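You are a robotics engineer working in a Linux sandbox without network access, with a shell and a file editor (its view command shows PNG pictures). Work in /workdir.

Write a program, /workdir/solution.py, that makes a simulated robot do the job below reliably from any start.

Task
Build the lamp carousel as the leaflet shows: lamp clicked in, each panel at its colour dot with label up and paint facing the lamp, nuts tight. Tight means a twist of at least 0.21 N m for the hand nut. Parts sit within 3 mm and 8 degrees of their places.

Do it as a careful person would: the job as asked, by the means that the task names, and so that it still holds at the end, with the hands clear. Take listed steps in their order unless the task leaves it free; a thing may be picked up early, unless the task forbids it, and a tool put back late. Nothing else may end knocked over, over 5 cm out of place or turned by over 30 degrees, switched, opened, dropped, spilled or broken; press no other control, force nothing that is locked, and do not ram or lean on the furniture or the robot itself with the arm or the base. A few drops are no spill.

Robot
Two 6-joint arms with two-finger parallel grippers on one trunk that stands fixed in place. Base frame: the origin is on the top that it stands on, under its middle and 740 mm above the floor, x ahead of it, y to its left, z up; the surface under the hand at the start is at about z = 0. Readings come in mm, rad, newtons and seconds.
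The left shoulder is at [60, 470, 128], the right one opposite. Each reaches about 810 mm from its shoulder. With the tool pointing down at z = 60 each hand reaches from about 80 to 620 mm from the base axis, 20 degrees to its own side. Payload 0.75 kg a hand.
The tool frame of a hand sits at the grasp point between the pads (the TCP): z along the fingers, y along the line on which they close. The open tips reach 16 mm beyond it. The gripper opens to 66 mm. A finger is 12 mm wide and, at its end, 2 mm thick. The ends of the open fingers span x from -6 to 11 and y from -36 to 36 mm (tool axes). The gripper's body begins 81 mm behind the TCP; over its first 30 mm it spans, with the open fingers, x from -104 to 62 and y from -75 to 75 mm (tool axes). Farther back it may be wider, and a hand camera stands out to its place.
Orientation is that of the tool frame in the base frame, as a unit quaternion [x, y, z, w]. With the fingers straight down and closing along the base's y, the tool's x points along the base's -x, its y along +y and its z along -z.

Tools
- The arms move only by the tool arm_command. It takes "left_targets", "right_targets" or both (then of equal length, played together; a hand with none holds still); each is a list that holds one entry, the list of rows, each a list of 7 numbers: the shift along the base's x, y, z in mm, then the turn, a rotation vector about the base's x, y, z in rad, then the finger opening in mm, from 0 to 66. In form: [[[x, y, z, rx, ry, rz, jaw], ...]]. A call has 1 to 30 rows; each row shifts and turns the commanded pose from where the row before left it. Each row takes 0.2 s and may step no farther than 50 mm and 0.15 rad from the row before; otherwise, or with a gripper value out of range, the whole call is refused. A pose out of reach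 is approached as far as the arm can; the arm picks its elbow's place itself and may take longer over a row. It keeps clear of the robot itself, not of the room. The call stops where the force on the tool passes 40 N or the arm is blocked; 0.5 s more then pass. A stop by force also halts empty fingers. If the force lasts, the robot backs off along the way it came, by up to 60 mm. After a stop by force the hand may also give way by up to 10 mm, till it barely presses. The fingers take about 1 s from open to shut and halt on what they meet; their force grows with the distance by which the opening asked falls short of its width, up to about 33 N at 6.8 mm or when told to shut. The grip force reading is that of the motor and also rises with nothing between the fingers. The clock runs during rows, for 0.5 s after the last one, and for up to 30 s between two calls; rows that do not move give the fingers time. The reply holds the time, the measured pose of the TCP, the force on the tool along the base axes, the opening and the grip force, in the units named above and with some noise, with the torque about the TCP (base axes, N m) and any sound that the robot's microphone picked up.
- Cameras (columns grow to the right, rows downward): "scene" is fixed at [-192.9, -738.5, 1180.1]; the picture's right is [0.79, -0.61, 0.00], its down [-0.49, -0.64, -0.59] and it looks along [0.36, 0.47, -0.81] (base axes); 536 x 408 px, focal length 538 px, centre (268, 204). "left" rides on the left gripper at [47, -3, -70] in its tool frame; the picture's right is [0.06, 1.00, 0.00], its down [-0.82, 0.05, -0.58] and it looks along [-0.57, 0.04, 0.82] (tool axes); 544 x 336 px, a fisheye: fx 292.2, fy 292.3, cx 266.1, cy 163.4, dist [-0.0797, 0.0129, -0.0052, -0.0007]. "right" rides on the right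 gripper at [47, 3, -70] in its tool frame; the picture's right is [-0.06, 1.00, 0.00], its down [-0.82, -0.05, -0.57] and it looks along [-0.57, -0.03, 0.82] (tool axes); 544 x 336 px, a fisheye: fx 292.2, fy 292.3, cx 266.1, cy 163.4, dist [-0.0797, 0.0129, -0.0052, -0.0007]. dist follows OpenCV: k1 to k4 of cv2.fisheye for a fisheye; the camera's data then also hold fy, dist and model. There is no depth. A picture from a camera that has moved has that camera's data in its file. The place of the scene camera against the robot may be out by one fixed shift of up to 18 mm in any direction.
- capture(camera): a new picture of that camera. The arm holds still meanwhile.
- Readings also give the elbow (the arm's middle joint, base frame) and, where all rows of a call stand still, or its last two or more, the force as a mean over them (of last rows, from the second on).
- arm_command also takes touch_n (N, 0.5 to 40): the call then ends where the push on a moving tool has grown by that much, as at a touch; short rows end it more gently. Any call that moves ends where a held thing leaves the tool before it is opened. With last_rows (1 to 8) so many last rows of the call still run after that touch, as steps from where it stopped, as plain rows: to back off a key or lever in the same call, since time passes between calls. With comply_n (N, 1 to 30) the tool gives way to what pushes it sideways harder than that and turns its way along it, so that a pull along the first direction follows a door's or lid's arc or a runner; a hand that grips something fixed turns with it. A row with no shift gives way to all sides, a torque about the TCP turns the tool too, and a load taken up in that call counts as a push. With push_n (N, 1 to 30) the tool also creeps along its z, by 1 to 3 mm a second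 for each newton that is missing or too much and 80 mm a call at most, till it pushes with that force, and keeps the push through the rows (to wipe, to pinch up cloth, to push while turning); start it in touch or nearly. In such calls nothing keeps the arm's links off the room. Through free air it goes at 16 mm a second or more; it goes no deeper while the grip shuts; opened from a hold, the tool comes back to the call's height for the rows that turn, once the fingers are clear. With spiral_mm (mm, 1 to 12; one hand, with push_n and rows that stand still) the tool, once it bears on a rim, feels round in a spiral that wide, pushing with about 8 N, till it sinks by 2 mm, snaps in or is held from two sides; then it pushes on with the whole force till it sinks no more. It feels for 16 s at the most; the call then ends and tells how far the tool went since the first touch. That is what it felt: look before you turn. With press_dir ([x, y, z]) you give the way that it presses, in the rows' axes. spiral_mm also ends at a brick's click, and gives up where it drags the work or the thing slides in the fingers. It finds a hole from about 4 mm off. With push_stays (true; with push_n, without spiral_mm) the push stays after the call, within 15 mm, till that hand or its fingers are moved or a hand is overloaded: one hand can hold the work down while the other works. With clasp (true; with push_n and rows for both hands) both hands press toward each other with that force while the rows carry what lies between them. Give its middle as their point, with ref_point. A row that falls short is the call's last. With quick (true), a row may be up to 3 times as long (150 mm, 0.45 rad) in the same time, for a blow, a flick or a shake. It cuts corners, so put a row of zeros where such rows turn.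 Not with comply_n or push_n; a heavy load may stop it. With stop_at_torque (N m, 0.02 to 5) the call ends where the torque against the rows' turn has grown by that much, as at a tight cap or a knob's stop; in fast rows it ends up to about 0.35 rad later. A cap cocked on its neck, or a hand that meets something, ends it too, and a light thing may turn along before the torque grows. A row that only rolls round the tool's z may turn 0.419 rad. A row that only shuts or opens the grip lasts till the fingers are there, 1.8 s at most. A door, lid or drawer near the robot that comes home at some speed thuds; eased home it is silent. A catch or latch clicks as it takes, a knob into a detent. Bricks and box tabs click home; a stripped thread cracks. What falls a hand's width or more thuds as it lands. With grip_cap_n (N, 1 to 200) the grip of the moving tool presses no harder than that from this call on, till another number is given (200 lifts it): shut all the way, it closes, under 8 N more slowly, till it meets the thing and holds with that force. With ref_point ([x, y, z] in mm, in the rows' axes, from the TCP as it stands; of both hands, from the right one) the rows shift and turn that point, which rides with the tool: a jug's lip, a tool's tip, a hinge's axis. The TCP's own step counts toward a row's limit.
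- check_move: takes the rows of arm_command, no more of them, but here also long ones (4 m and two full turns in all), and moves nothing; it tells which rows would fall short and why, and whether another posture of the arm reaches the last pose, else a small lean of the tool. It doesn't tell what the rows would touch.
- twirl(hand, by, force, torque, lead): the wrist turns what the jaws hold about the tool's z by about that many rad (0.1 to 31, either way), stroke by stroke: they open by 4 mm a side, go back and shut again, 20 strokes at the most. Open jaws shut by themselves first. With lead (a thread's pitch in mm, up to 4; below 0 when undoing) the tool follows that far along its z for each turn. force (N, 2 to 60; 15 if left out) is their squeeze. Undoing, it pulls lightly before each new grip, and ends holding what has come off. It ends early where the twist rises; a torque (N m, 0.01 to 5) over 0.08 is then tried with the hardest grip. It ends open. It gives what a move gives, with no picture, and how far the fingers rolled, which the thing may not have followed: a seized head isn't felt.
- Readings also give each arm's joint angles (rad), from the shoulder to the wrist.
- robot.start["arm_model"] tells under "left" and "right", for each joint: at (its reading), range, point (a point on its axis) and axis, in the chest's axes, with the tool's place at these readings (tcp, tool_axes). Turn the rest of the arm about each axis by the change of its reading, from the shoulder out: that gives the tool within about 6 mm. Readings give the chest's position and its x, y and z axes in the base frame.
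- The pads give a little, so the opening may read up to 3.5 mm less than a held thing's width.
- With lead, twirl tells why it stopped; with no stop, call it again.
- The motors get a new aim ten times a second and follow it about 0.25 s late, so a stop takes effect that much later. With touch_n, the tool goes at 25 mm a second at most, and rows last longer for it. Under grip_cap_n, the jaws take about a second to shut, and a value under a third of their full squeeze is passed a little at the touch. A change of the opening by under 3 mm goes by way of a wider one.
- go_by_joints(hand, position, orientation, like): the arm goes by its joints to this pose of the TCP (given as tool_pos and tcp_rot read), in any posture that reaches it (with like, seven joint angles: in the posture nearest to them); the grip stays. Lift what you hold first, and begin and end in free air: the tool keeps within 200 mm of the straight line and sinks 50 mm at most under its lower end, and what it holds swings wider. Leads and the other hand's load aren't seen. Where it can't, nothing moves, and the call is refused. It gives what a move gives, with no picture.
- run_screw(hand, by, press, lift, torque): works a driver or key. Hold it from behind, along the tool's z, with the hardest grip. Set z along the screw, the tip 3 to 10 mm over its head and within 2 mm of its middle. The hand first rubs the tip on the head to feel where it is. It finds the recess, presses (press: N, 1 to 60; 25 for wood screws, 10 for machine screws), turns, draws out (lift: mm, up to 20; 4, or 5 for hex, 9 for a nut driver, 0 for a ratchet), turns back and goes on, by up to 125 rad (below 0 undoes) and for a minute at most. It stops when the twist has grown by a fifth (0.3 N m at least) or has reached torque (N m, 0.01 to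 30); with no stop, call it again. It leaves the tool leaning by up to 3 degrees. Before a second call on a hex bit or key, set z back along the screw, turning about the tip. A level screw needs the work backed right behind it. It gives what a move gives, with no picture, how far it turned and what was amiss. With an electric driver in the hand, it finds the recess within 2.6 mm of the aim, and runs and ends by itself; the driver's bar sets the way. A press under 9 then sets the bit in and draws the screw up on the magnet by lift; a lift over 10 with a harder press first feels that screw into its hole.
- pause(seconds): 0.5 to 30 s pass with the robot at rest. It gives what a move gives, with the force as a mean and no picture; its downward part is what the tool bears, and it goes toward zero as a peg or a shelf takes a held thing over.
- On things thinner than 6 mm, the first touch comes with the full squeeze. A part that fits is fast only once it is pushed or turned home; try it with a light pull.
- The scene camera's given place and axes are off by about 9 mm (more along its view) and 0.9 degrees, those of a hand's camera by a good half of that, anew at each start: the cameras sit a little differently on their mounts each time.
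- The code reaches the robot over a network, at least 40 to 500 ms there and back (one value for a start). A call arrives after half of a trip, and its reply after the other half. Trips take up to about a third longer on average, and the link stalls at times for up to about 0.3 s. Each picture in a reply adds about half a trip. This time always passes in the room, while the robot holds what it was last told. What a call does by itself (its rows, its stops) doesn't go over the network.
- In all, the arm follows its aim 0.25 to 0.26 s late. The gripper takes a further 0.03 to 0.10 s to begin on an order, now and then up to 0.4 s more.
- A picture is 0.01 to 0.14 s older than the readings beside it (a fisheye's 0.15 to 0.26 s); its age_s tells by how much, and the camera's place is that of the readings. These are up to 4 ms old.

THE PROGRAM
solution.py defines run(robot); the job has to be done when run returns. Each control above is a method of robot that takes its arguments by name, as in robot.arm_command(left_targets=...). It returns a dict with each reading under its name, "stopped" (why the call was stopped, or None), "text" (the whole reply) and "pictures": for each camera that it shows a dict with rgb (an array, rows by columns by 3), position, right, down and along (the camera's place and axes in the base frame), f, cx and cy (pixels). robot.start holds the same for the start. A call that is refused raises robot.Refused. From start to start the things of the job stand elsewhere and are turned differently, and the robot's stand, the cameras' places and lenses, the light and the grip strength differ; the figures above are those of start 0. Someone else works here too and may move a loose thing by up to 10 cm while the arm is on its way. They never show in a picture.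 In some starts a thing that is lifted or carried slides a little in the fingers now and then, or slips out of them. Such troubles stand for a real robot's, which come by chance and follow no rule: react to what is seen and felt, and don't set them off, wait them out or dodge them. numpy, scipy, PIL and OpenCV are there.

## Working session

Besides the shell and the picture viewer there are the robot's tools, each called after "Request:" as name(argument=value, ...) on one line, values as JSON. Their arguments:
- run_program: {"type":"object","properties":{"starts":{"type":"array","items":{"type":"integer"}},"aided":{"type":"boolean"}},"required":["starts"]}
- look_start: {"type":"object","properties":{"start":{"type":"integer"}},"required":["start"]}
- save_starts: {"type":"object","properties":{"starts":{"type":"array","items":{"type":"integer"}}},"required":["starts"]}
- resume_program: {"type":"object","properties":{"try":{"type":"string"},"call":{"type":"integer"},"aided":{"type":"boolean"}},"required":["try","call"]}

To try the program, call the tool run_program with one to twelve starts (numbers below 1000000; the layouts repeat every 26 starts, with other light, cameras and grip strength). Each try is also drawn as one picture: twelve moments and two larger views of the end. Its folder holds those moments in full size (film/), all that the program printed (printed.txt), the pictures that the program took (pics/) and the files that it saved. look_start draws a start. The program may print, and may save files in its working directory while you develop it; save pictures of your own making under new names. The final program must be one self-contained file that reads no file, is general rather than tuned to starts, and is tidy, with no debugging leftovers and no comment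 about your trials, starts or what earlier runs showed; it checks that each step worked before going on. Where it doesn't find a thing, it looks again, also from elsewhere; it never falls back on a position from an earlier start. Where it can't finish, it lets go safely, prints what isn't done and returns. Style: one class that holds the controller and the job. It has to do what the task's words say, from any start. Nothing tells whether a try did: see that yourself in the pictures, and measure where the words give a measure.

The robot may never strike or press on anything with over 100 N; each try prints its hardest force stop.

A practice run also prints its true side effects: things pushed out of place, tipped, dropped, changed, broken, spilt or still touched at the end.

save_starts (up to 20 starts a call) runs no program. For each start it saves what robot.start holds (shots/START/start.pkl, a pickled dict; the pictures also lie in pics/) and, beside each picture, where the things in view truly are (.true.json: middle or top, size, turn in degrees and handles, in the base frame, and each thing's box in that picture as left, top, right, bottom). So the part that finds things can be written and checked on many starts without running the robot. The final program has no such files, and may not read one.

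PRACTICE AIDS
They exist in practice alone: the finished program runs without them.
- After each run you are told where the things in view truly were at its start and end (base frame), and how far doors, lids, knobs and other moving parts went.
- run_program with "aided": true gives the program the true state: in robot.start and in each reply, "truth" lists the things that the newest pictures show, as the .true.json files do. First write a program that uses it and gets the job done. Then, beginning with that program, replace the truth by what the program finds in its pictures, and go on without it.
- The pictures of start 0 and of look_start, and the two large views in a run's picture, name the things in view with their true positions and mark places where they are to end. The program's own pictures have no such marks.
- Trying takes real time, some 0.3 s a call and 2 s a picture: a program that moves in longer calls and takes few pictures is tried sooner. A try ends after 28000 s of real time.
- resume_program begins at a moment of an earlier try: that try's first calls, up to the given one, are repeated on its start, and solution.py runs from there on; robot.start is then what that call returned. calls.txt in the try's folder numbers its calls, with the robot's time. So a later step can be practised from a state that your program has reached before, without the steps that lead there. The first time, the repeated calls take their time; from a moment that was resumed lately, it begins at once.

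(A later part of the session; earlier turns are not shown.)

View /workdir/tmp/m.png

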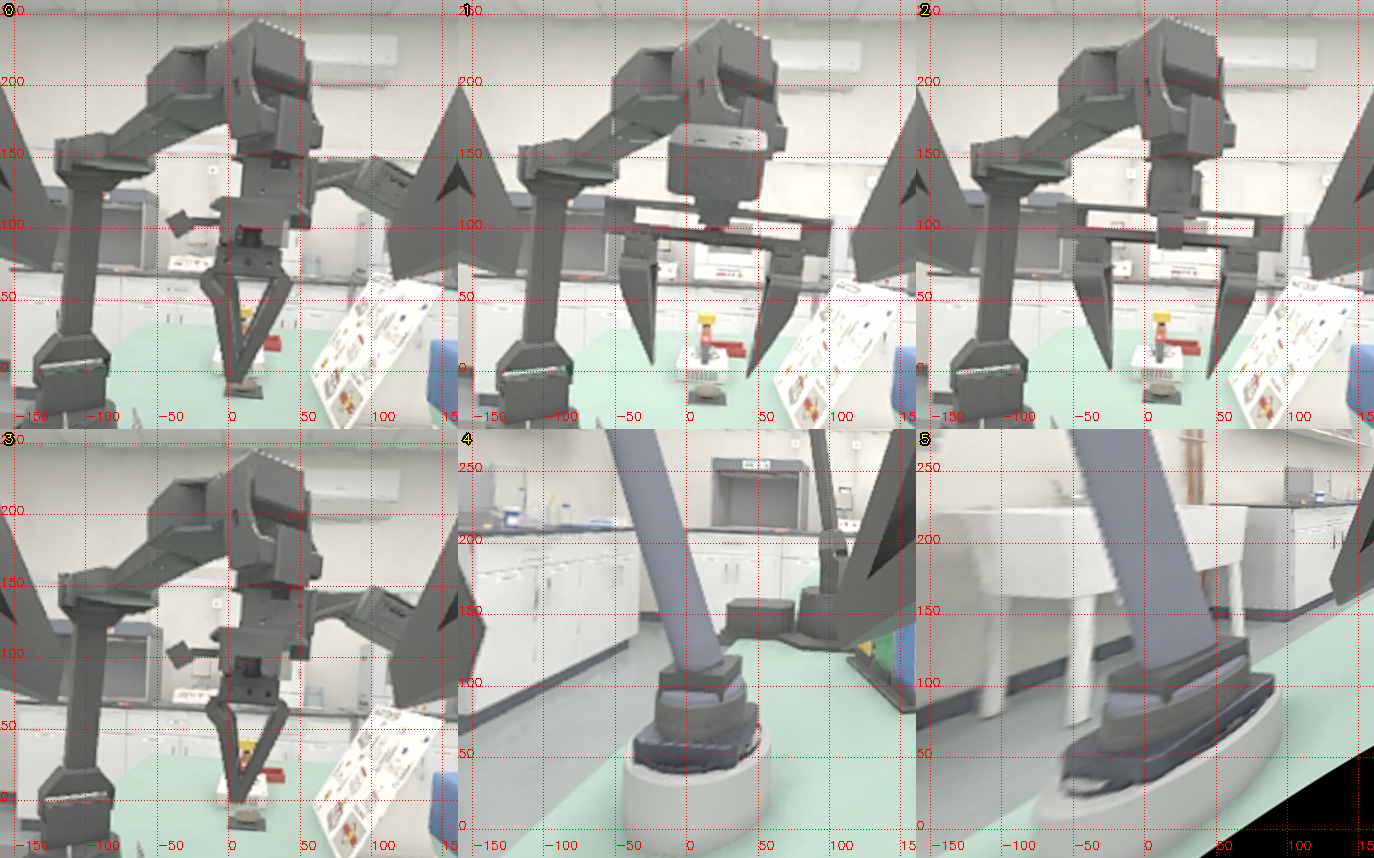

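```bash
cd /workdir && ls && ls tools tmp runs && cat tools/kin.py tools/exlib.py
```

```text
pics
runs
shots
solution.py
start0
tmp
tools
runs:
002_start1
004_start10
005_start18
006_start10
007_start10
007_start18
007_start7
008_start10

tmp:
a.py
ba.py
fing.py
job.py
m.png
m2.png
model.py
model2.py
poses.pkl
poses.py

tools:
basem.py
ef.py
exlib.py
geo.py
kin.py
mont.py
summ.py
import numpy as np
from scipy.spatial.transform import Rotation as Rot
def Rx(a): c,s=np.cos(a),np.sin(a); return np.array([[1,0,0],[0,c,-s],[0,s,c]])
def Ry(a): c,s=np.cos(a),np.sin(a); return np.array([[c,0,s],[0,1,0],[-s,0,c]])
def Rz(a): c,s=np.cos(a),np.sin(a); return np.array([[c,-s,0],[s,c,0],[0,0,1]])
SH={'left':np.array([60,470,128.]),'right':np.array([60,-470,128.])}
LO=np.array([-3.054,-1.815,0.035,-3.054,-1.833,-3.054]); HI=np.array([3.054,1.222,3.107,3.054,2.199,3.054])
L1=np.hypot(59.55,300); A1=np.arctan2(59.55,300); L2=300.; L3=199.7
def fk(h,q):
    m=-1 if h=='left' else 1
    R1=Rz(m*q[0]); R2=R1@Ry(q[1]); e=SH[h]+R2@[59.55,0,300]; R3=R2@Ry(q[2]); w=e+R3[:,2]*L2
    R=R3@Rz(m*q[3])@Ry(q[4])@Rz(m*q[5])
    return w+R[:,2]*L3,R,e,w
def ik(h,p,R,flip=False):
    m=-1 if h=='left' else 1
    w=np.asarray(p,float)-R[:,2]*L3-SH[h]; a=np.arctan2(w[1],w[0]); r=np.hypot(w[0],w[1]); d=np.hypot(r,w[2])
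    c=(d*d-L1*L1-L2*L2)/(2*L1*L2); b=np.arccos(np.clip(c,-1,1))
    q2=np.arctan2(r,w[2])-np.arctan2(L2*np.sin(b),L1+L2*np.cos(b))-A1; q3=b+A1
    W=(Rz(a)@Ry(q2+q3)).T@R
    s=-1 if flip else 1
    q5=s*np.arccos(np.clip(W[2,2],-1,1)); q4=np.arctan2(s*W[1,2],s*W[0,2]); q6=np.arctan2(s*W[2,1],-s*W[2,0])
    q=np.array([m*a,q2,q3,m*q4,q5,m*q6])
    return q,L1+L2-d,min((q-LO).min(),(HI-q).min())
import numpy as np, pickle
from scipy.spatial.transform import Rotation as Rot
DOWN=np.array([[-1,0,0],[0,1,0],[0,0,-1.]])
def ori(yaw=0,pitch=0,roll=0):
    return Rot.from_euler('z',yaw,degrees=True).as_matrix()@Rot.from_euler('y',-pitch,degrees=True).as_matrix()@Rot.from_euler('x',roll,degrees=True).as_matrix()@DOWN
class X:
    def __init__(s,robot):
        s.r=robot; s.last=robot.start; s.n=0; s.jaw={h:min(66,robot.start[h+'_width']) for h in('left','right')}; s.log=[]
        s.cmd={h:s.pose(h) for h in('left','right')}
    def pose(s,h): return np.array(s.last[h+'_tool_pos'],float),Rot.from_quat(s.last[h+'_tcp_rot']).as_matrix()
    def call(s,name,**k):
        r=getattr(s.r,name)(**k); s.log.append((name,k,r))
        if 'left_tool_pos' in r: s.last=r
        return r
    def go(s,h,p,R=None,jaw=None,step=30,**k):
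        p0,R0=s.cmd[h]
        if R is None: R=R0
        if jaw is not None: s.jaw[h]=jaw
        d=np.array(p,float)-p0; w=Rot.from_matrix(R@R0.T).as_rotvec()
        n=int(max(1,np.ceil(np.linalg.norm(d)/step),np.ceil(np.linalg.norm(w)/0.12)))
        row=[*map(float,d/n),*map(float,w/n),float(s.jaw[h])]
        while n>0:
            m=min(n,30); n-=m
            r=s.call('arm_command',**{h+'_targets':[[row]*m]},**k)
            if r['stopped']: print('STOP',r['stopped']); break
        s.cmd[h]=(np.array(p,float),R)
        q,Q=s.pose(h)
        print(h,'go',np.round(p,1),'err',np.round(q-p,1),np.round(np.degrees(Rot.from_matrix(Q@R.T).as_rotvec()),2),'F',r[h+'_contact_force'],'w',r[h+'_width'],'t',r['time_s'],list(r.get('pictures',{})))
        return r
    def cap(s,c):
        return s.call('capture',camera=c)
    def save(s): pickle.dump(s.log,open('log.pkl','wb'))
def look_pose(t,dist,yaw,pitch,ang=25):
    R=ori(yaw,pitch); a=np.radians(ang); d=R@[-np.sin(a),0,np.cos(a)]
    return np.array(t,float)-d*dist-R@[47,0,-70],R
def look(x,h,t,dist,yaw,pitch,ang=25,via=None):
    p,R=look_pose(t,dist,yaw,pitch,ang); q,m,l=ik(h,p,R)
    if m<3 or l<0.03: print('unreachable',h,t,p,m,l); return
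    if via: 
        p0,R0=x.cmd[h]; x.go(h,[p0[0],p0[1],max(via,p0[2])]); x.go(h,[p[0],p[1],max(via,p[2])],R)
    x.go(h,p,R); x.cap(h)
def split(h,p,R):
    z=R[:,2]; ax=np.cross([0,0,-1.],z); s=np.linalg.norm(ax); lean=ax/max(s,1e-9)*np.arctan2(s,-z[2])
    Y=Rot.from_rotvec(-lean).as_matrix()@R@DOWN; w=p-z*L3-SH[h]; az=np.arctan2(w[1],w[0])
    yaw=az+(np.arctan2(Y[1,0],Y[0,0])-az+np.pi)%(2*np.pi)-np.pi
    return np.r_[p,lean,yaw]
def join(v): return v[:3],Rot.from_rotvec(v[3:6]).as_matrix()@Rz(v[6])@DOWN
def rows(p0,R0,poses,jaw):
    out=[]
    for p,R in poses:
        out.append([*map(float,p-p0),*map(float,Rot.from_matrix(R@R0.T).as_rotvec()),float(jaw)]); p0,R0=p,R
    return out
def fly(x,h,p,R,jaw=None,step=40):
    if jaw is not None: x.jaw[h]=jaw
    a,b=split(h,*x.cmd[h]),split(h,np.array(p,float),R); d=b-a
    n=int(max(1,np.ceil(np.linalg.norm(d[:3])/step),np.ceil((np.linalg.norm(d[3:6])+abs(d[6]))/0.14)))
    rs=rows(*x.cmd[h],[join(a+d*(k+1)/n) for k in range(n)],x.jaw[h])
    for i in range(0,n,30):
        r=x.call('arm_command',**{h+'_targets':[rs[i:i+30]]})
        if r['stopped']: print('STOP',r['stopped'])
        for k in r:
            if 'reach' in k: print(k,r[k])
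    x.cmd[h]=(np.array(p,float),R); return r
```

```bash
cd /workdir && cat tools/ef.py tools/basem.py tools/geo.py tools/mont.py
```

```text
import numpy as np, cv2
from scipy.spatial.transform import Rotation as Rot
def rot(v): return Rot.from_rotvec(v).as_matrix()
def unit(v): return v/np.maximum(np.linalg.norm(v,axis=-1,keepdims=True),1e-9)
Z=np.array([0,0,1.])
class Shot:
    def __init__(s,c):
        s.c=c; s.rgb=c['rgb']; f=cv2.GaussianBlur(s.rgb.astype(np.float32),(0,0),0.6)
        s.ch=np.dstack([f.mean(2),f.max(2)-f.min(2),f[...,1]-(f[...,0]+f[...,2])/2,f[...,0]-f[...,2]])
        s.R=Rot.from_matrix(np.array([c['right'],c['down'],c['along']]).T).as_matrix(); s.t=np.array(c['position'],float)
        dark=(f.max(2)<58).astype(np.uint8); dark=cv2.morphologyEx(dark,cv2.MORPH_OPEN,np.ones((5,5),np.uint8))
        n,lab=cv2.connectedComponents(dark); keep=set(lab[-1].tolist())|set(lab[:,0].tolist())|set(lab[:,-1].tolist()); keep.discard(0)
        s.free=cv2.dilate(np.isin(lab,list(keep)).astype(np.uint8),np.ones((9,9),np.uint8))==0
    def proj(s,q):
        c=s.c; r=np.hypot(q[...,0],q[...,1]); th=np.arctan2(r,q[...,2]); k=c['dist']; t2=np.minimum(th,1.3)**2
        m=th*(1+t2*(k[0]+t2*(k[1]+t2*(k[2]+t2*k[3]))))/np.maximum(r,1e-9)
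        return np.stack([c['cx']+c['f']*q[...,0]*m,c['cy']+c['fy']*q[...,1]*m],-1)
class E:
    def __init__(s,P,T,O,w,ok=True,tag=0):
        n=len(P); s.P=P; s.T=np.broadcast_to(T,(n,3)); s.O=np.broadcast_to(O,(n,3)); s.w=np.broadcast_to(w,(n,4)); s.ok=np.broadcast_to(ok,(n,)); s.tag=np.broadcast_to(tag,(n,))
def cat(es):
    return E(*[np.concatenate([getattr(e,k) for e in es]) for k in('P','T','O','w','ok','tag')])
def line(a,b,O,w,n,ok=True,tag=0,m=0.08):
    a=np.array(a,float); b=np.array(b,float)
    return E(a+np.linspace(m,1-m,n)[:,None]*(b-a),unit(b-a),np.array(O,float),w,ok,tag)
def circle(c,r,w,n,tag=0):
    a=np.arange(n)*2*np.pi/n; O=np.stack([np.cos(a),np.sin(a),0*a],1)
    return E(np.array(c)+r*O,np.cross(Z,O),O,w,True,tag)
def moved(e,R,t): return E(e.P@R.T+t,e.T@R.T,e.O@R.T,e.w,e.ok,e.tag)
def hit_box(cam,P,R,c,h,eps=0.7):
    o=(cam-c)@R; d=(P-cam)@R; d=np.where(abs(d)<1e-9,1e-9,d)
    a=(-h-o)/d; b=(h-o)/d; lo=np.minimum(a,b).max(1); hi=np.maximum(a,b).min(1)
    return (lo<hi)&(hi>0)&(lo<1-eps/np.linalg.norm(d,axis=1))
def hit_cyl(cam,P,c,r,z0,z1,eps=0.7):
    o=cam[:2]-c[:2]; d=P-cam; A=(d[:,:2]**2).sum(1)+1e-9; B=d[:,:2]@o; D=B*B-A*(o@o-r*r); q=np.sqrt(np.maximum(D,0))
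    dz=np.where(abs(d[:,2])<1e-9,1e-9,d[:,2]); a=(z0-cam[2])/dz; b=(z1-cam[2])/dz
    lo=np.maximum((-B-q)/A,np.minimum(a,b)); hi=np.minimum((-B+q)/A,np.maximum(a,b))
    return (D>0)&(lo<hi)&(hi>0)&(lo<1-eps/np.linalg.norm(d,axis=1))
def geom(s,R,t,e):
    q=(e.P-t)@R; uv=s.proj(q); tt=unit(s.proj(q+0.2*e.T@R)-uv); n=np.stack([-tt[:,1],tt[:,0]],1)
    n*=np.sign(((s.proj(q+0.2*e.O@R)-uv)*n).sum(1))[:,None]
    return uv,tt,n
def inside(s,uv,m=3):
    h,w=s.free.shape; ok=(uv[:,0]>m)&(uv[:,0]<w-1-m)&(uv[:,1]>m)&(uv[:,1]<h-1-m)
    i=np.clip(np.round(uv).astype(int),0,[w-1,h-1])
    return ok&s.free[i[:,1],i[:,0]]
def measure(s,R,t,e,reach,thr=3):
    uv,tt,n=geom(s,R,t,e); i=np.flatnonzero(e.ok&inside(s,uv))
    if len(i)==0: return i,n[i],uv[i,0],uv[i,0]
    uv,tt,n=uv[i],tt[i],n[i]; o=np.arange(-reach-1,reach+1.01,0.5); pr=0
    for k in(-1,0,1):
        g=(uv[:,None]+o[None,:,None]*n[:,None]+k*tt[:,None]).astype(np.float32)
        pr=pr+cv2.remap(s.ch,g[...,0],g[...,1],cv2.INTER_LINEAR,borderMode=cv2.BORDER_REPLICATE)/3
    pr=(pr*e.w[i][:,None]).sum(2); d=pr[:,2:]-pr[:,:-2]; o=o[1:-1]
    pk=(d[:,1:-1]>=d[:,2:])&(d[:,1:-1]>d[:,:-2])
    sc=np.where(pk,np.sqrt(np.maximum(d[:,1:-1],0))*np.exp(-0.5*(o[1:-1]/reach)**2),0); j=sc.argmax(1)+1; a=np.arange(len(i))
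    l,m,r=d[a,j-1],d[a,j],d[a,j+1]; off=o[j]+0.25*(l-r)/np.minimum(l-2*m+r,-1e-6)
    g=(sc.max(1)>0)&(m>thr)
    return i[g],n[g],((uv*n).sum(1)+off)[g],np.minimum(m[g]/12,1)
def shift_search(s,R,t,e,reach,step=1):
    uv,tt,n=geom(s,R,t,e); i=np.flatnonzero(e.ok&inside(s,uv,-reach/2))
    b=cv2.GaussianBlur(s.ch,(0,0),1.5); gx=cv2.Sobel(b,-1,1,0)/8*s.free[...,None]; gy=cv2.Sobel(b,-1,0,1)/8*s.free[...,None]
    p=2*reach; gx=np.pad(gx,((p,p),(p,p),(0,0))); gy=np.pad(gy,((p,p),(p,p),(0,0))); S=0
    for k in i:
        u,v=np.round(uv[k]).astype(int)+p; w=(slice(v-reach,v+reach+1),slice(u-reach,u+reach+1))
        S=S+np.tanh((gx[w]*n[k,0]+gy[w]*n[k,1])@e.w[k]/8)
    v,u=np.unravel_index(S.argmax(),S.shape)
    return np.array([u-reach,v-reach]),S.max()/len(i),uv[i].mean(0)
def draw(s,R,t,e,sc=2,res=None):
    im=cv2.resize(s.rgb[:,:,::-1],None,fx=sc,fy=sc,interpolation=cv2.INTER_CUBIC).copy()
    uv=s.proj((e.P-t)@R); ok=e.ok&inside(s,uv)
    for p in uv[ok]: cv2.circle(im,tuple(np.round(((p+0.5)*sc-0.5)*16).astype(int)),12,(255,0,255),-1,cv2.LINE_AA,4)
    return cv2.rotate(im,cv2.ROTATE_180)
from ef import *
from kin import Rz
G=dict(zp=12,rp=107.0,rs=78,hl=28.9,hw=5.45,zs=28,rd=96,dr=8.25,sr=11.75,sz=26,hr=19.9,hz=20,sw=2.6,sc=2.1,sl=26.3,hole=4.1,hc=1.0)
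L=np.array([1,0,0,0.]); C=np.array([0,1,0,0.]); GR=np.array([0,0,1,0.])
def base_edges(g,cam,vis=True):
    es=[]
    for k in range(6):
        R=Rz(k*np.pi/3); c=cam@R-[g['rs'],0,0]; hw,hl,zs,zp=g['hw'],g['hl'],g['zs'],g['zp']; f=[]
        for sx in(-1,1):
            f.append(line([sx*hw,-hl,zs],[sx*hw,hl,zs],[sx,0,0.01],L,14,sx*c[0]<hw-8,1))
            f.append(line([-hw,sx*hl,zs],[hw,sx*hl,zs],[0,sx,0.01],L,4,sx*c[1]<hl-8,2,0.25))
            for sy in(-1,1):
                f.append(line([sx*hw,sy*hl,zp],[sx*hw,sy*hl,zs],[sx,sy,0],L,4,((sx*c[0]>hw)!=(sy*c[1]>hl))&(np.hypot(c[0],c[1])>0.35*c[2]),3,0.3))
            z=zs-g['sc']; sw=g['sw']
            f.append(line([sx*sw,-22,z],[sx*sw,22,z],[sx,0,0.0],L,12,(-sx*c[0]>-0.3*c[2])&(abs(c[0])<0.9*c[2]),4))
            f.append(line([-0.5,sx*g['sl'],z],[0.5,sx*g['sl'],z],[0,sx,0.0],L,2,(-sx*c[1]>-0.3*c[2])&(abs(c[0])<0.6*c[2])&(abs(c[1])<0.9*c[2]),9))
        f.append(circle([g['rd']-g['rs'],0,zp],g['dr'],-C,20,5))
        es.append(moved(cat(f),R,R@[g['rs'],0,0]))
    es.append(circle([0,0,g['zp']],g['rp'],2*GR,90,6))
    es.append(circle([0,0,g['sz']],g['sr'],-L,30,7))
    es.append(circle([0,0,g['sz']-g['hc']],g['hole'],L,16,10))
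    h=circle([0,0,g['hz']],g['hr'],L,40,8); h.ok=(h.O@unit(cam))<-0.05; es.append(h)
    e=cat(es)
    if vis:
        ok=e.ok.copy()
        for k in range(6):
            R=Rz(k*np.pi/3); ok&=~(hit_box(cam,e.P,R,R@[g['rs'],0,(g['zs']+g['zp'])/2],np.array([g['hw']+1.5,g['hl']+1.5,(g['zs']-g['zp'])/2+1]))&np.isin(e.tag,(5,6)))
        for a in(30,150,270): ok&=~hit_cyl(cam,e.P,Rz(np.radians(a))@[94,0,0],6,12,155)
        ok&=~(hit_cyl(cam,e.P,np.zeros(3),g['sr']+1,12,g['sz'])&(e.tag==8))
        e.ok=ok
    return e
import numpy as np, json, cv2
def load(png):
    d=json.load(open(png[:-4]+'.json'))
    d={k:(np.array(v,float) if isinstance(v,list) else v) for k,v in d.items()}
    d['rgb']=cv2.imread(png)[:,:,::-1].copy()
    return d
def Rc(c): return np.array([c['right'],c['down'],c['along']],float)
def project(c,P):
    q=(np.asarray(P,float)-c['position'])@Rc(c).T
    if c.get('model')=='fisheye':
        r=np.hypot(q[...,0],q[...,1]); th=np.arctan2(r,q[...,2]); k=c['dist']; t2=th*th
        td=th*(1+t2*(k[0]+t2*(k[1]+t2*(k[2]+t2*k[3]))))
        s=td/np.maximum(r,1e-9)
        return np.stack([c['cx']+c['f']*q[...,0]*s,c['cy']+c['fy']*q[...,1]*s],-1)
    return np.stack([c['cx']+c['f']*q[...,0]/q[...,2],c['cy']+c['f']*q[...,1]/q[...,2]],-1)
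def ray(c,uv):
    uv=np.asarray(uv,float)
    x=(uv[...,0]-c['cx'])/c['f']; y=(uv[...,1]-c['cy'])/c.get('fy',c['f'])
    if c.get('model')=='fisheye':
        td=np.hypot(x,y); th=td.copy(); k=c['dist']
        for _ in range(8):
            t2=th*th
            th=th-(th*(1+t2*(k[0]+t2*(k[1]+t2*(k[2]+t2*k[3]))))-td)/(1+t2*(3*k[0]+t2*(5*k[1]+t2*(7*k[2]+9*t2*k[3]))))
        s=np.sin(th)/np.maximum(td,1e-9); d=np.stack([x*s,y*s,np.cos(th)],-1)
    else:
        d=np.stack([x,y,np.ones_like(x)],-1); d/=np.linalg.norm(d,axis=-1,keepdims=True)
    return d@Rc(c)
def onz(c,uv,z=0):
    d=ray(c,uv); return c['position']+d*((z-c['position'][2])/d[...,2])[...,None]
def ortho(c,x0,x1,y0,y1,z=0,res=1.0):
    xs=np.arange(x1,x0,-res); ys=np.arange(y1,y0,-res)
    X,Y=np.meshgrid(xs,ys,indexing='ij')
    uv=project(c,np.stack([X,Y,np.full_like(X,z)],-1)).astype(np.float32)
    return cv2.remap(c['rgb'],uv[...,0],uv[...,1],cv2.INTER_CUBIC)
import sys,cv2,numpy as np
def mont(files,out,cols=3,scale=1.0,rot=False,labels=None):
    ims=[cv2.imread(f) if isinstance(f,str) else f for f in files]
    if rot: ims=[cv2.rotate(i,cv2.ROTATE_180) for i in ims]
    ims=[cv2.resize(i,None,fx=scale,fy=scale,interpolation=cv2.INTER_CUBIC if scale>1 else cv2.INTER_AREA) for i in ims]
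    h=max(i.shape[0] for i in ims); w=max(i.shape[1] for i in ims)
    rows=(len(ims)+cols-1)//cols
    M=np.zeros((rows*h,cols*w,3),np.uint8)
    for k,i in enumerate(ims):
        r,c=divmod(k,cols); M[r*h:r*h+i.shape[0],c*w:c*w+i.shape[1]]=i
        lab=labels[k] if labels else (files[k][-28:] if isinstance(files[k],str) else str(k))
        cv2.putText(M,lab,(c*w+4,r*h+14),cv2.FONT_HERSHEY_SIMPLEX,0.45,(0,0,0),3)
        cv2.putText(M,lab,(c*w+4,r*h+14),cv2.FONT_HERSHEY_SIMPLEX,0.45,(0,255,255),1)
    cv2.imwrite(out,M)
if __name__=='__main__':
    out=sys.argv[1]; cols=int(sys.argv[2]); scale=float(sys.argv[3]); rot=sys.argv[4]=='1'
    mont(sys.argv[5:],out,cols,scale,rot)
```

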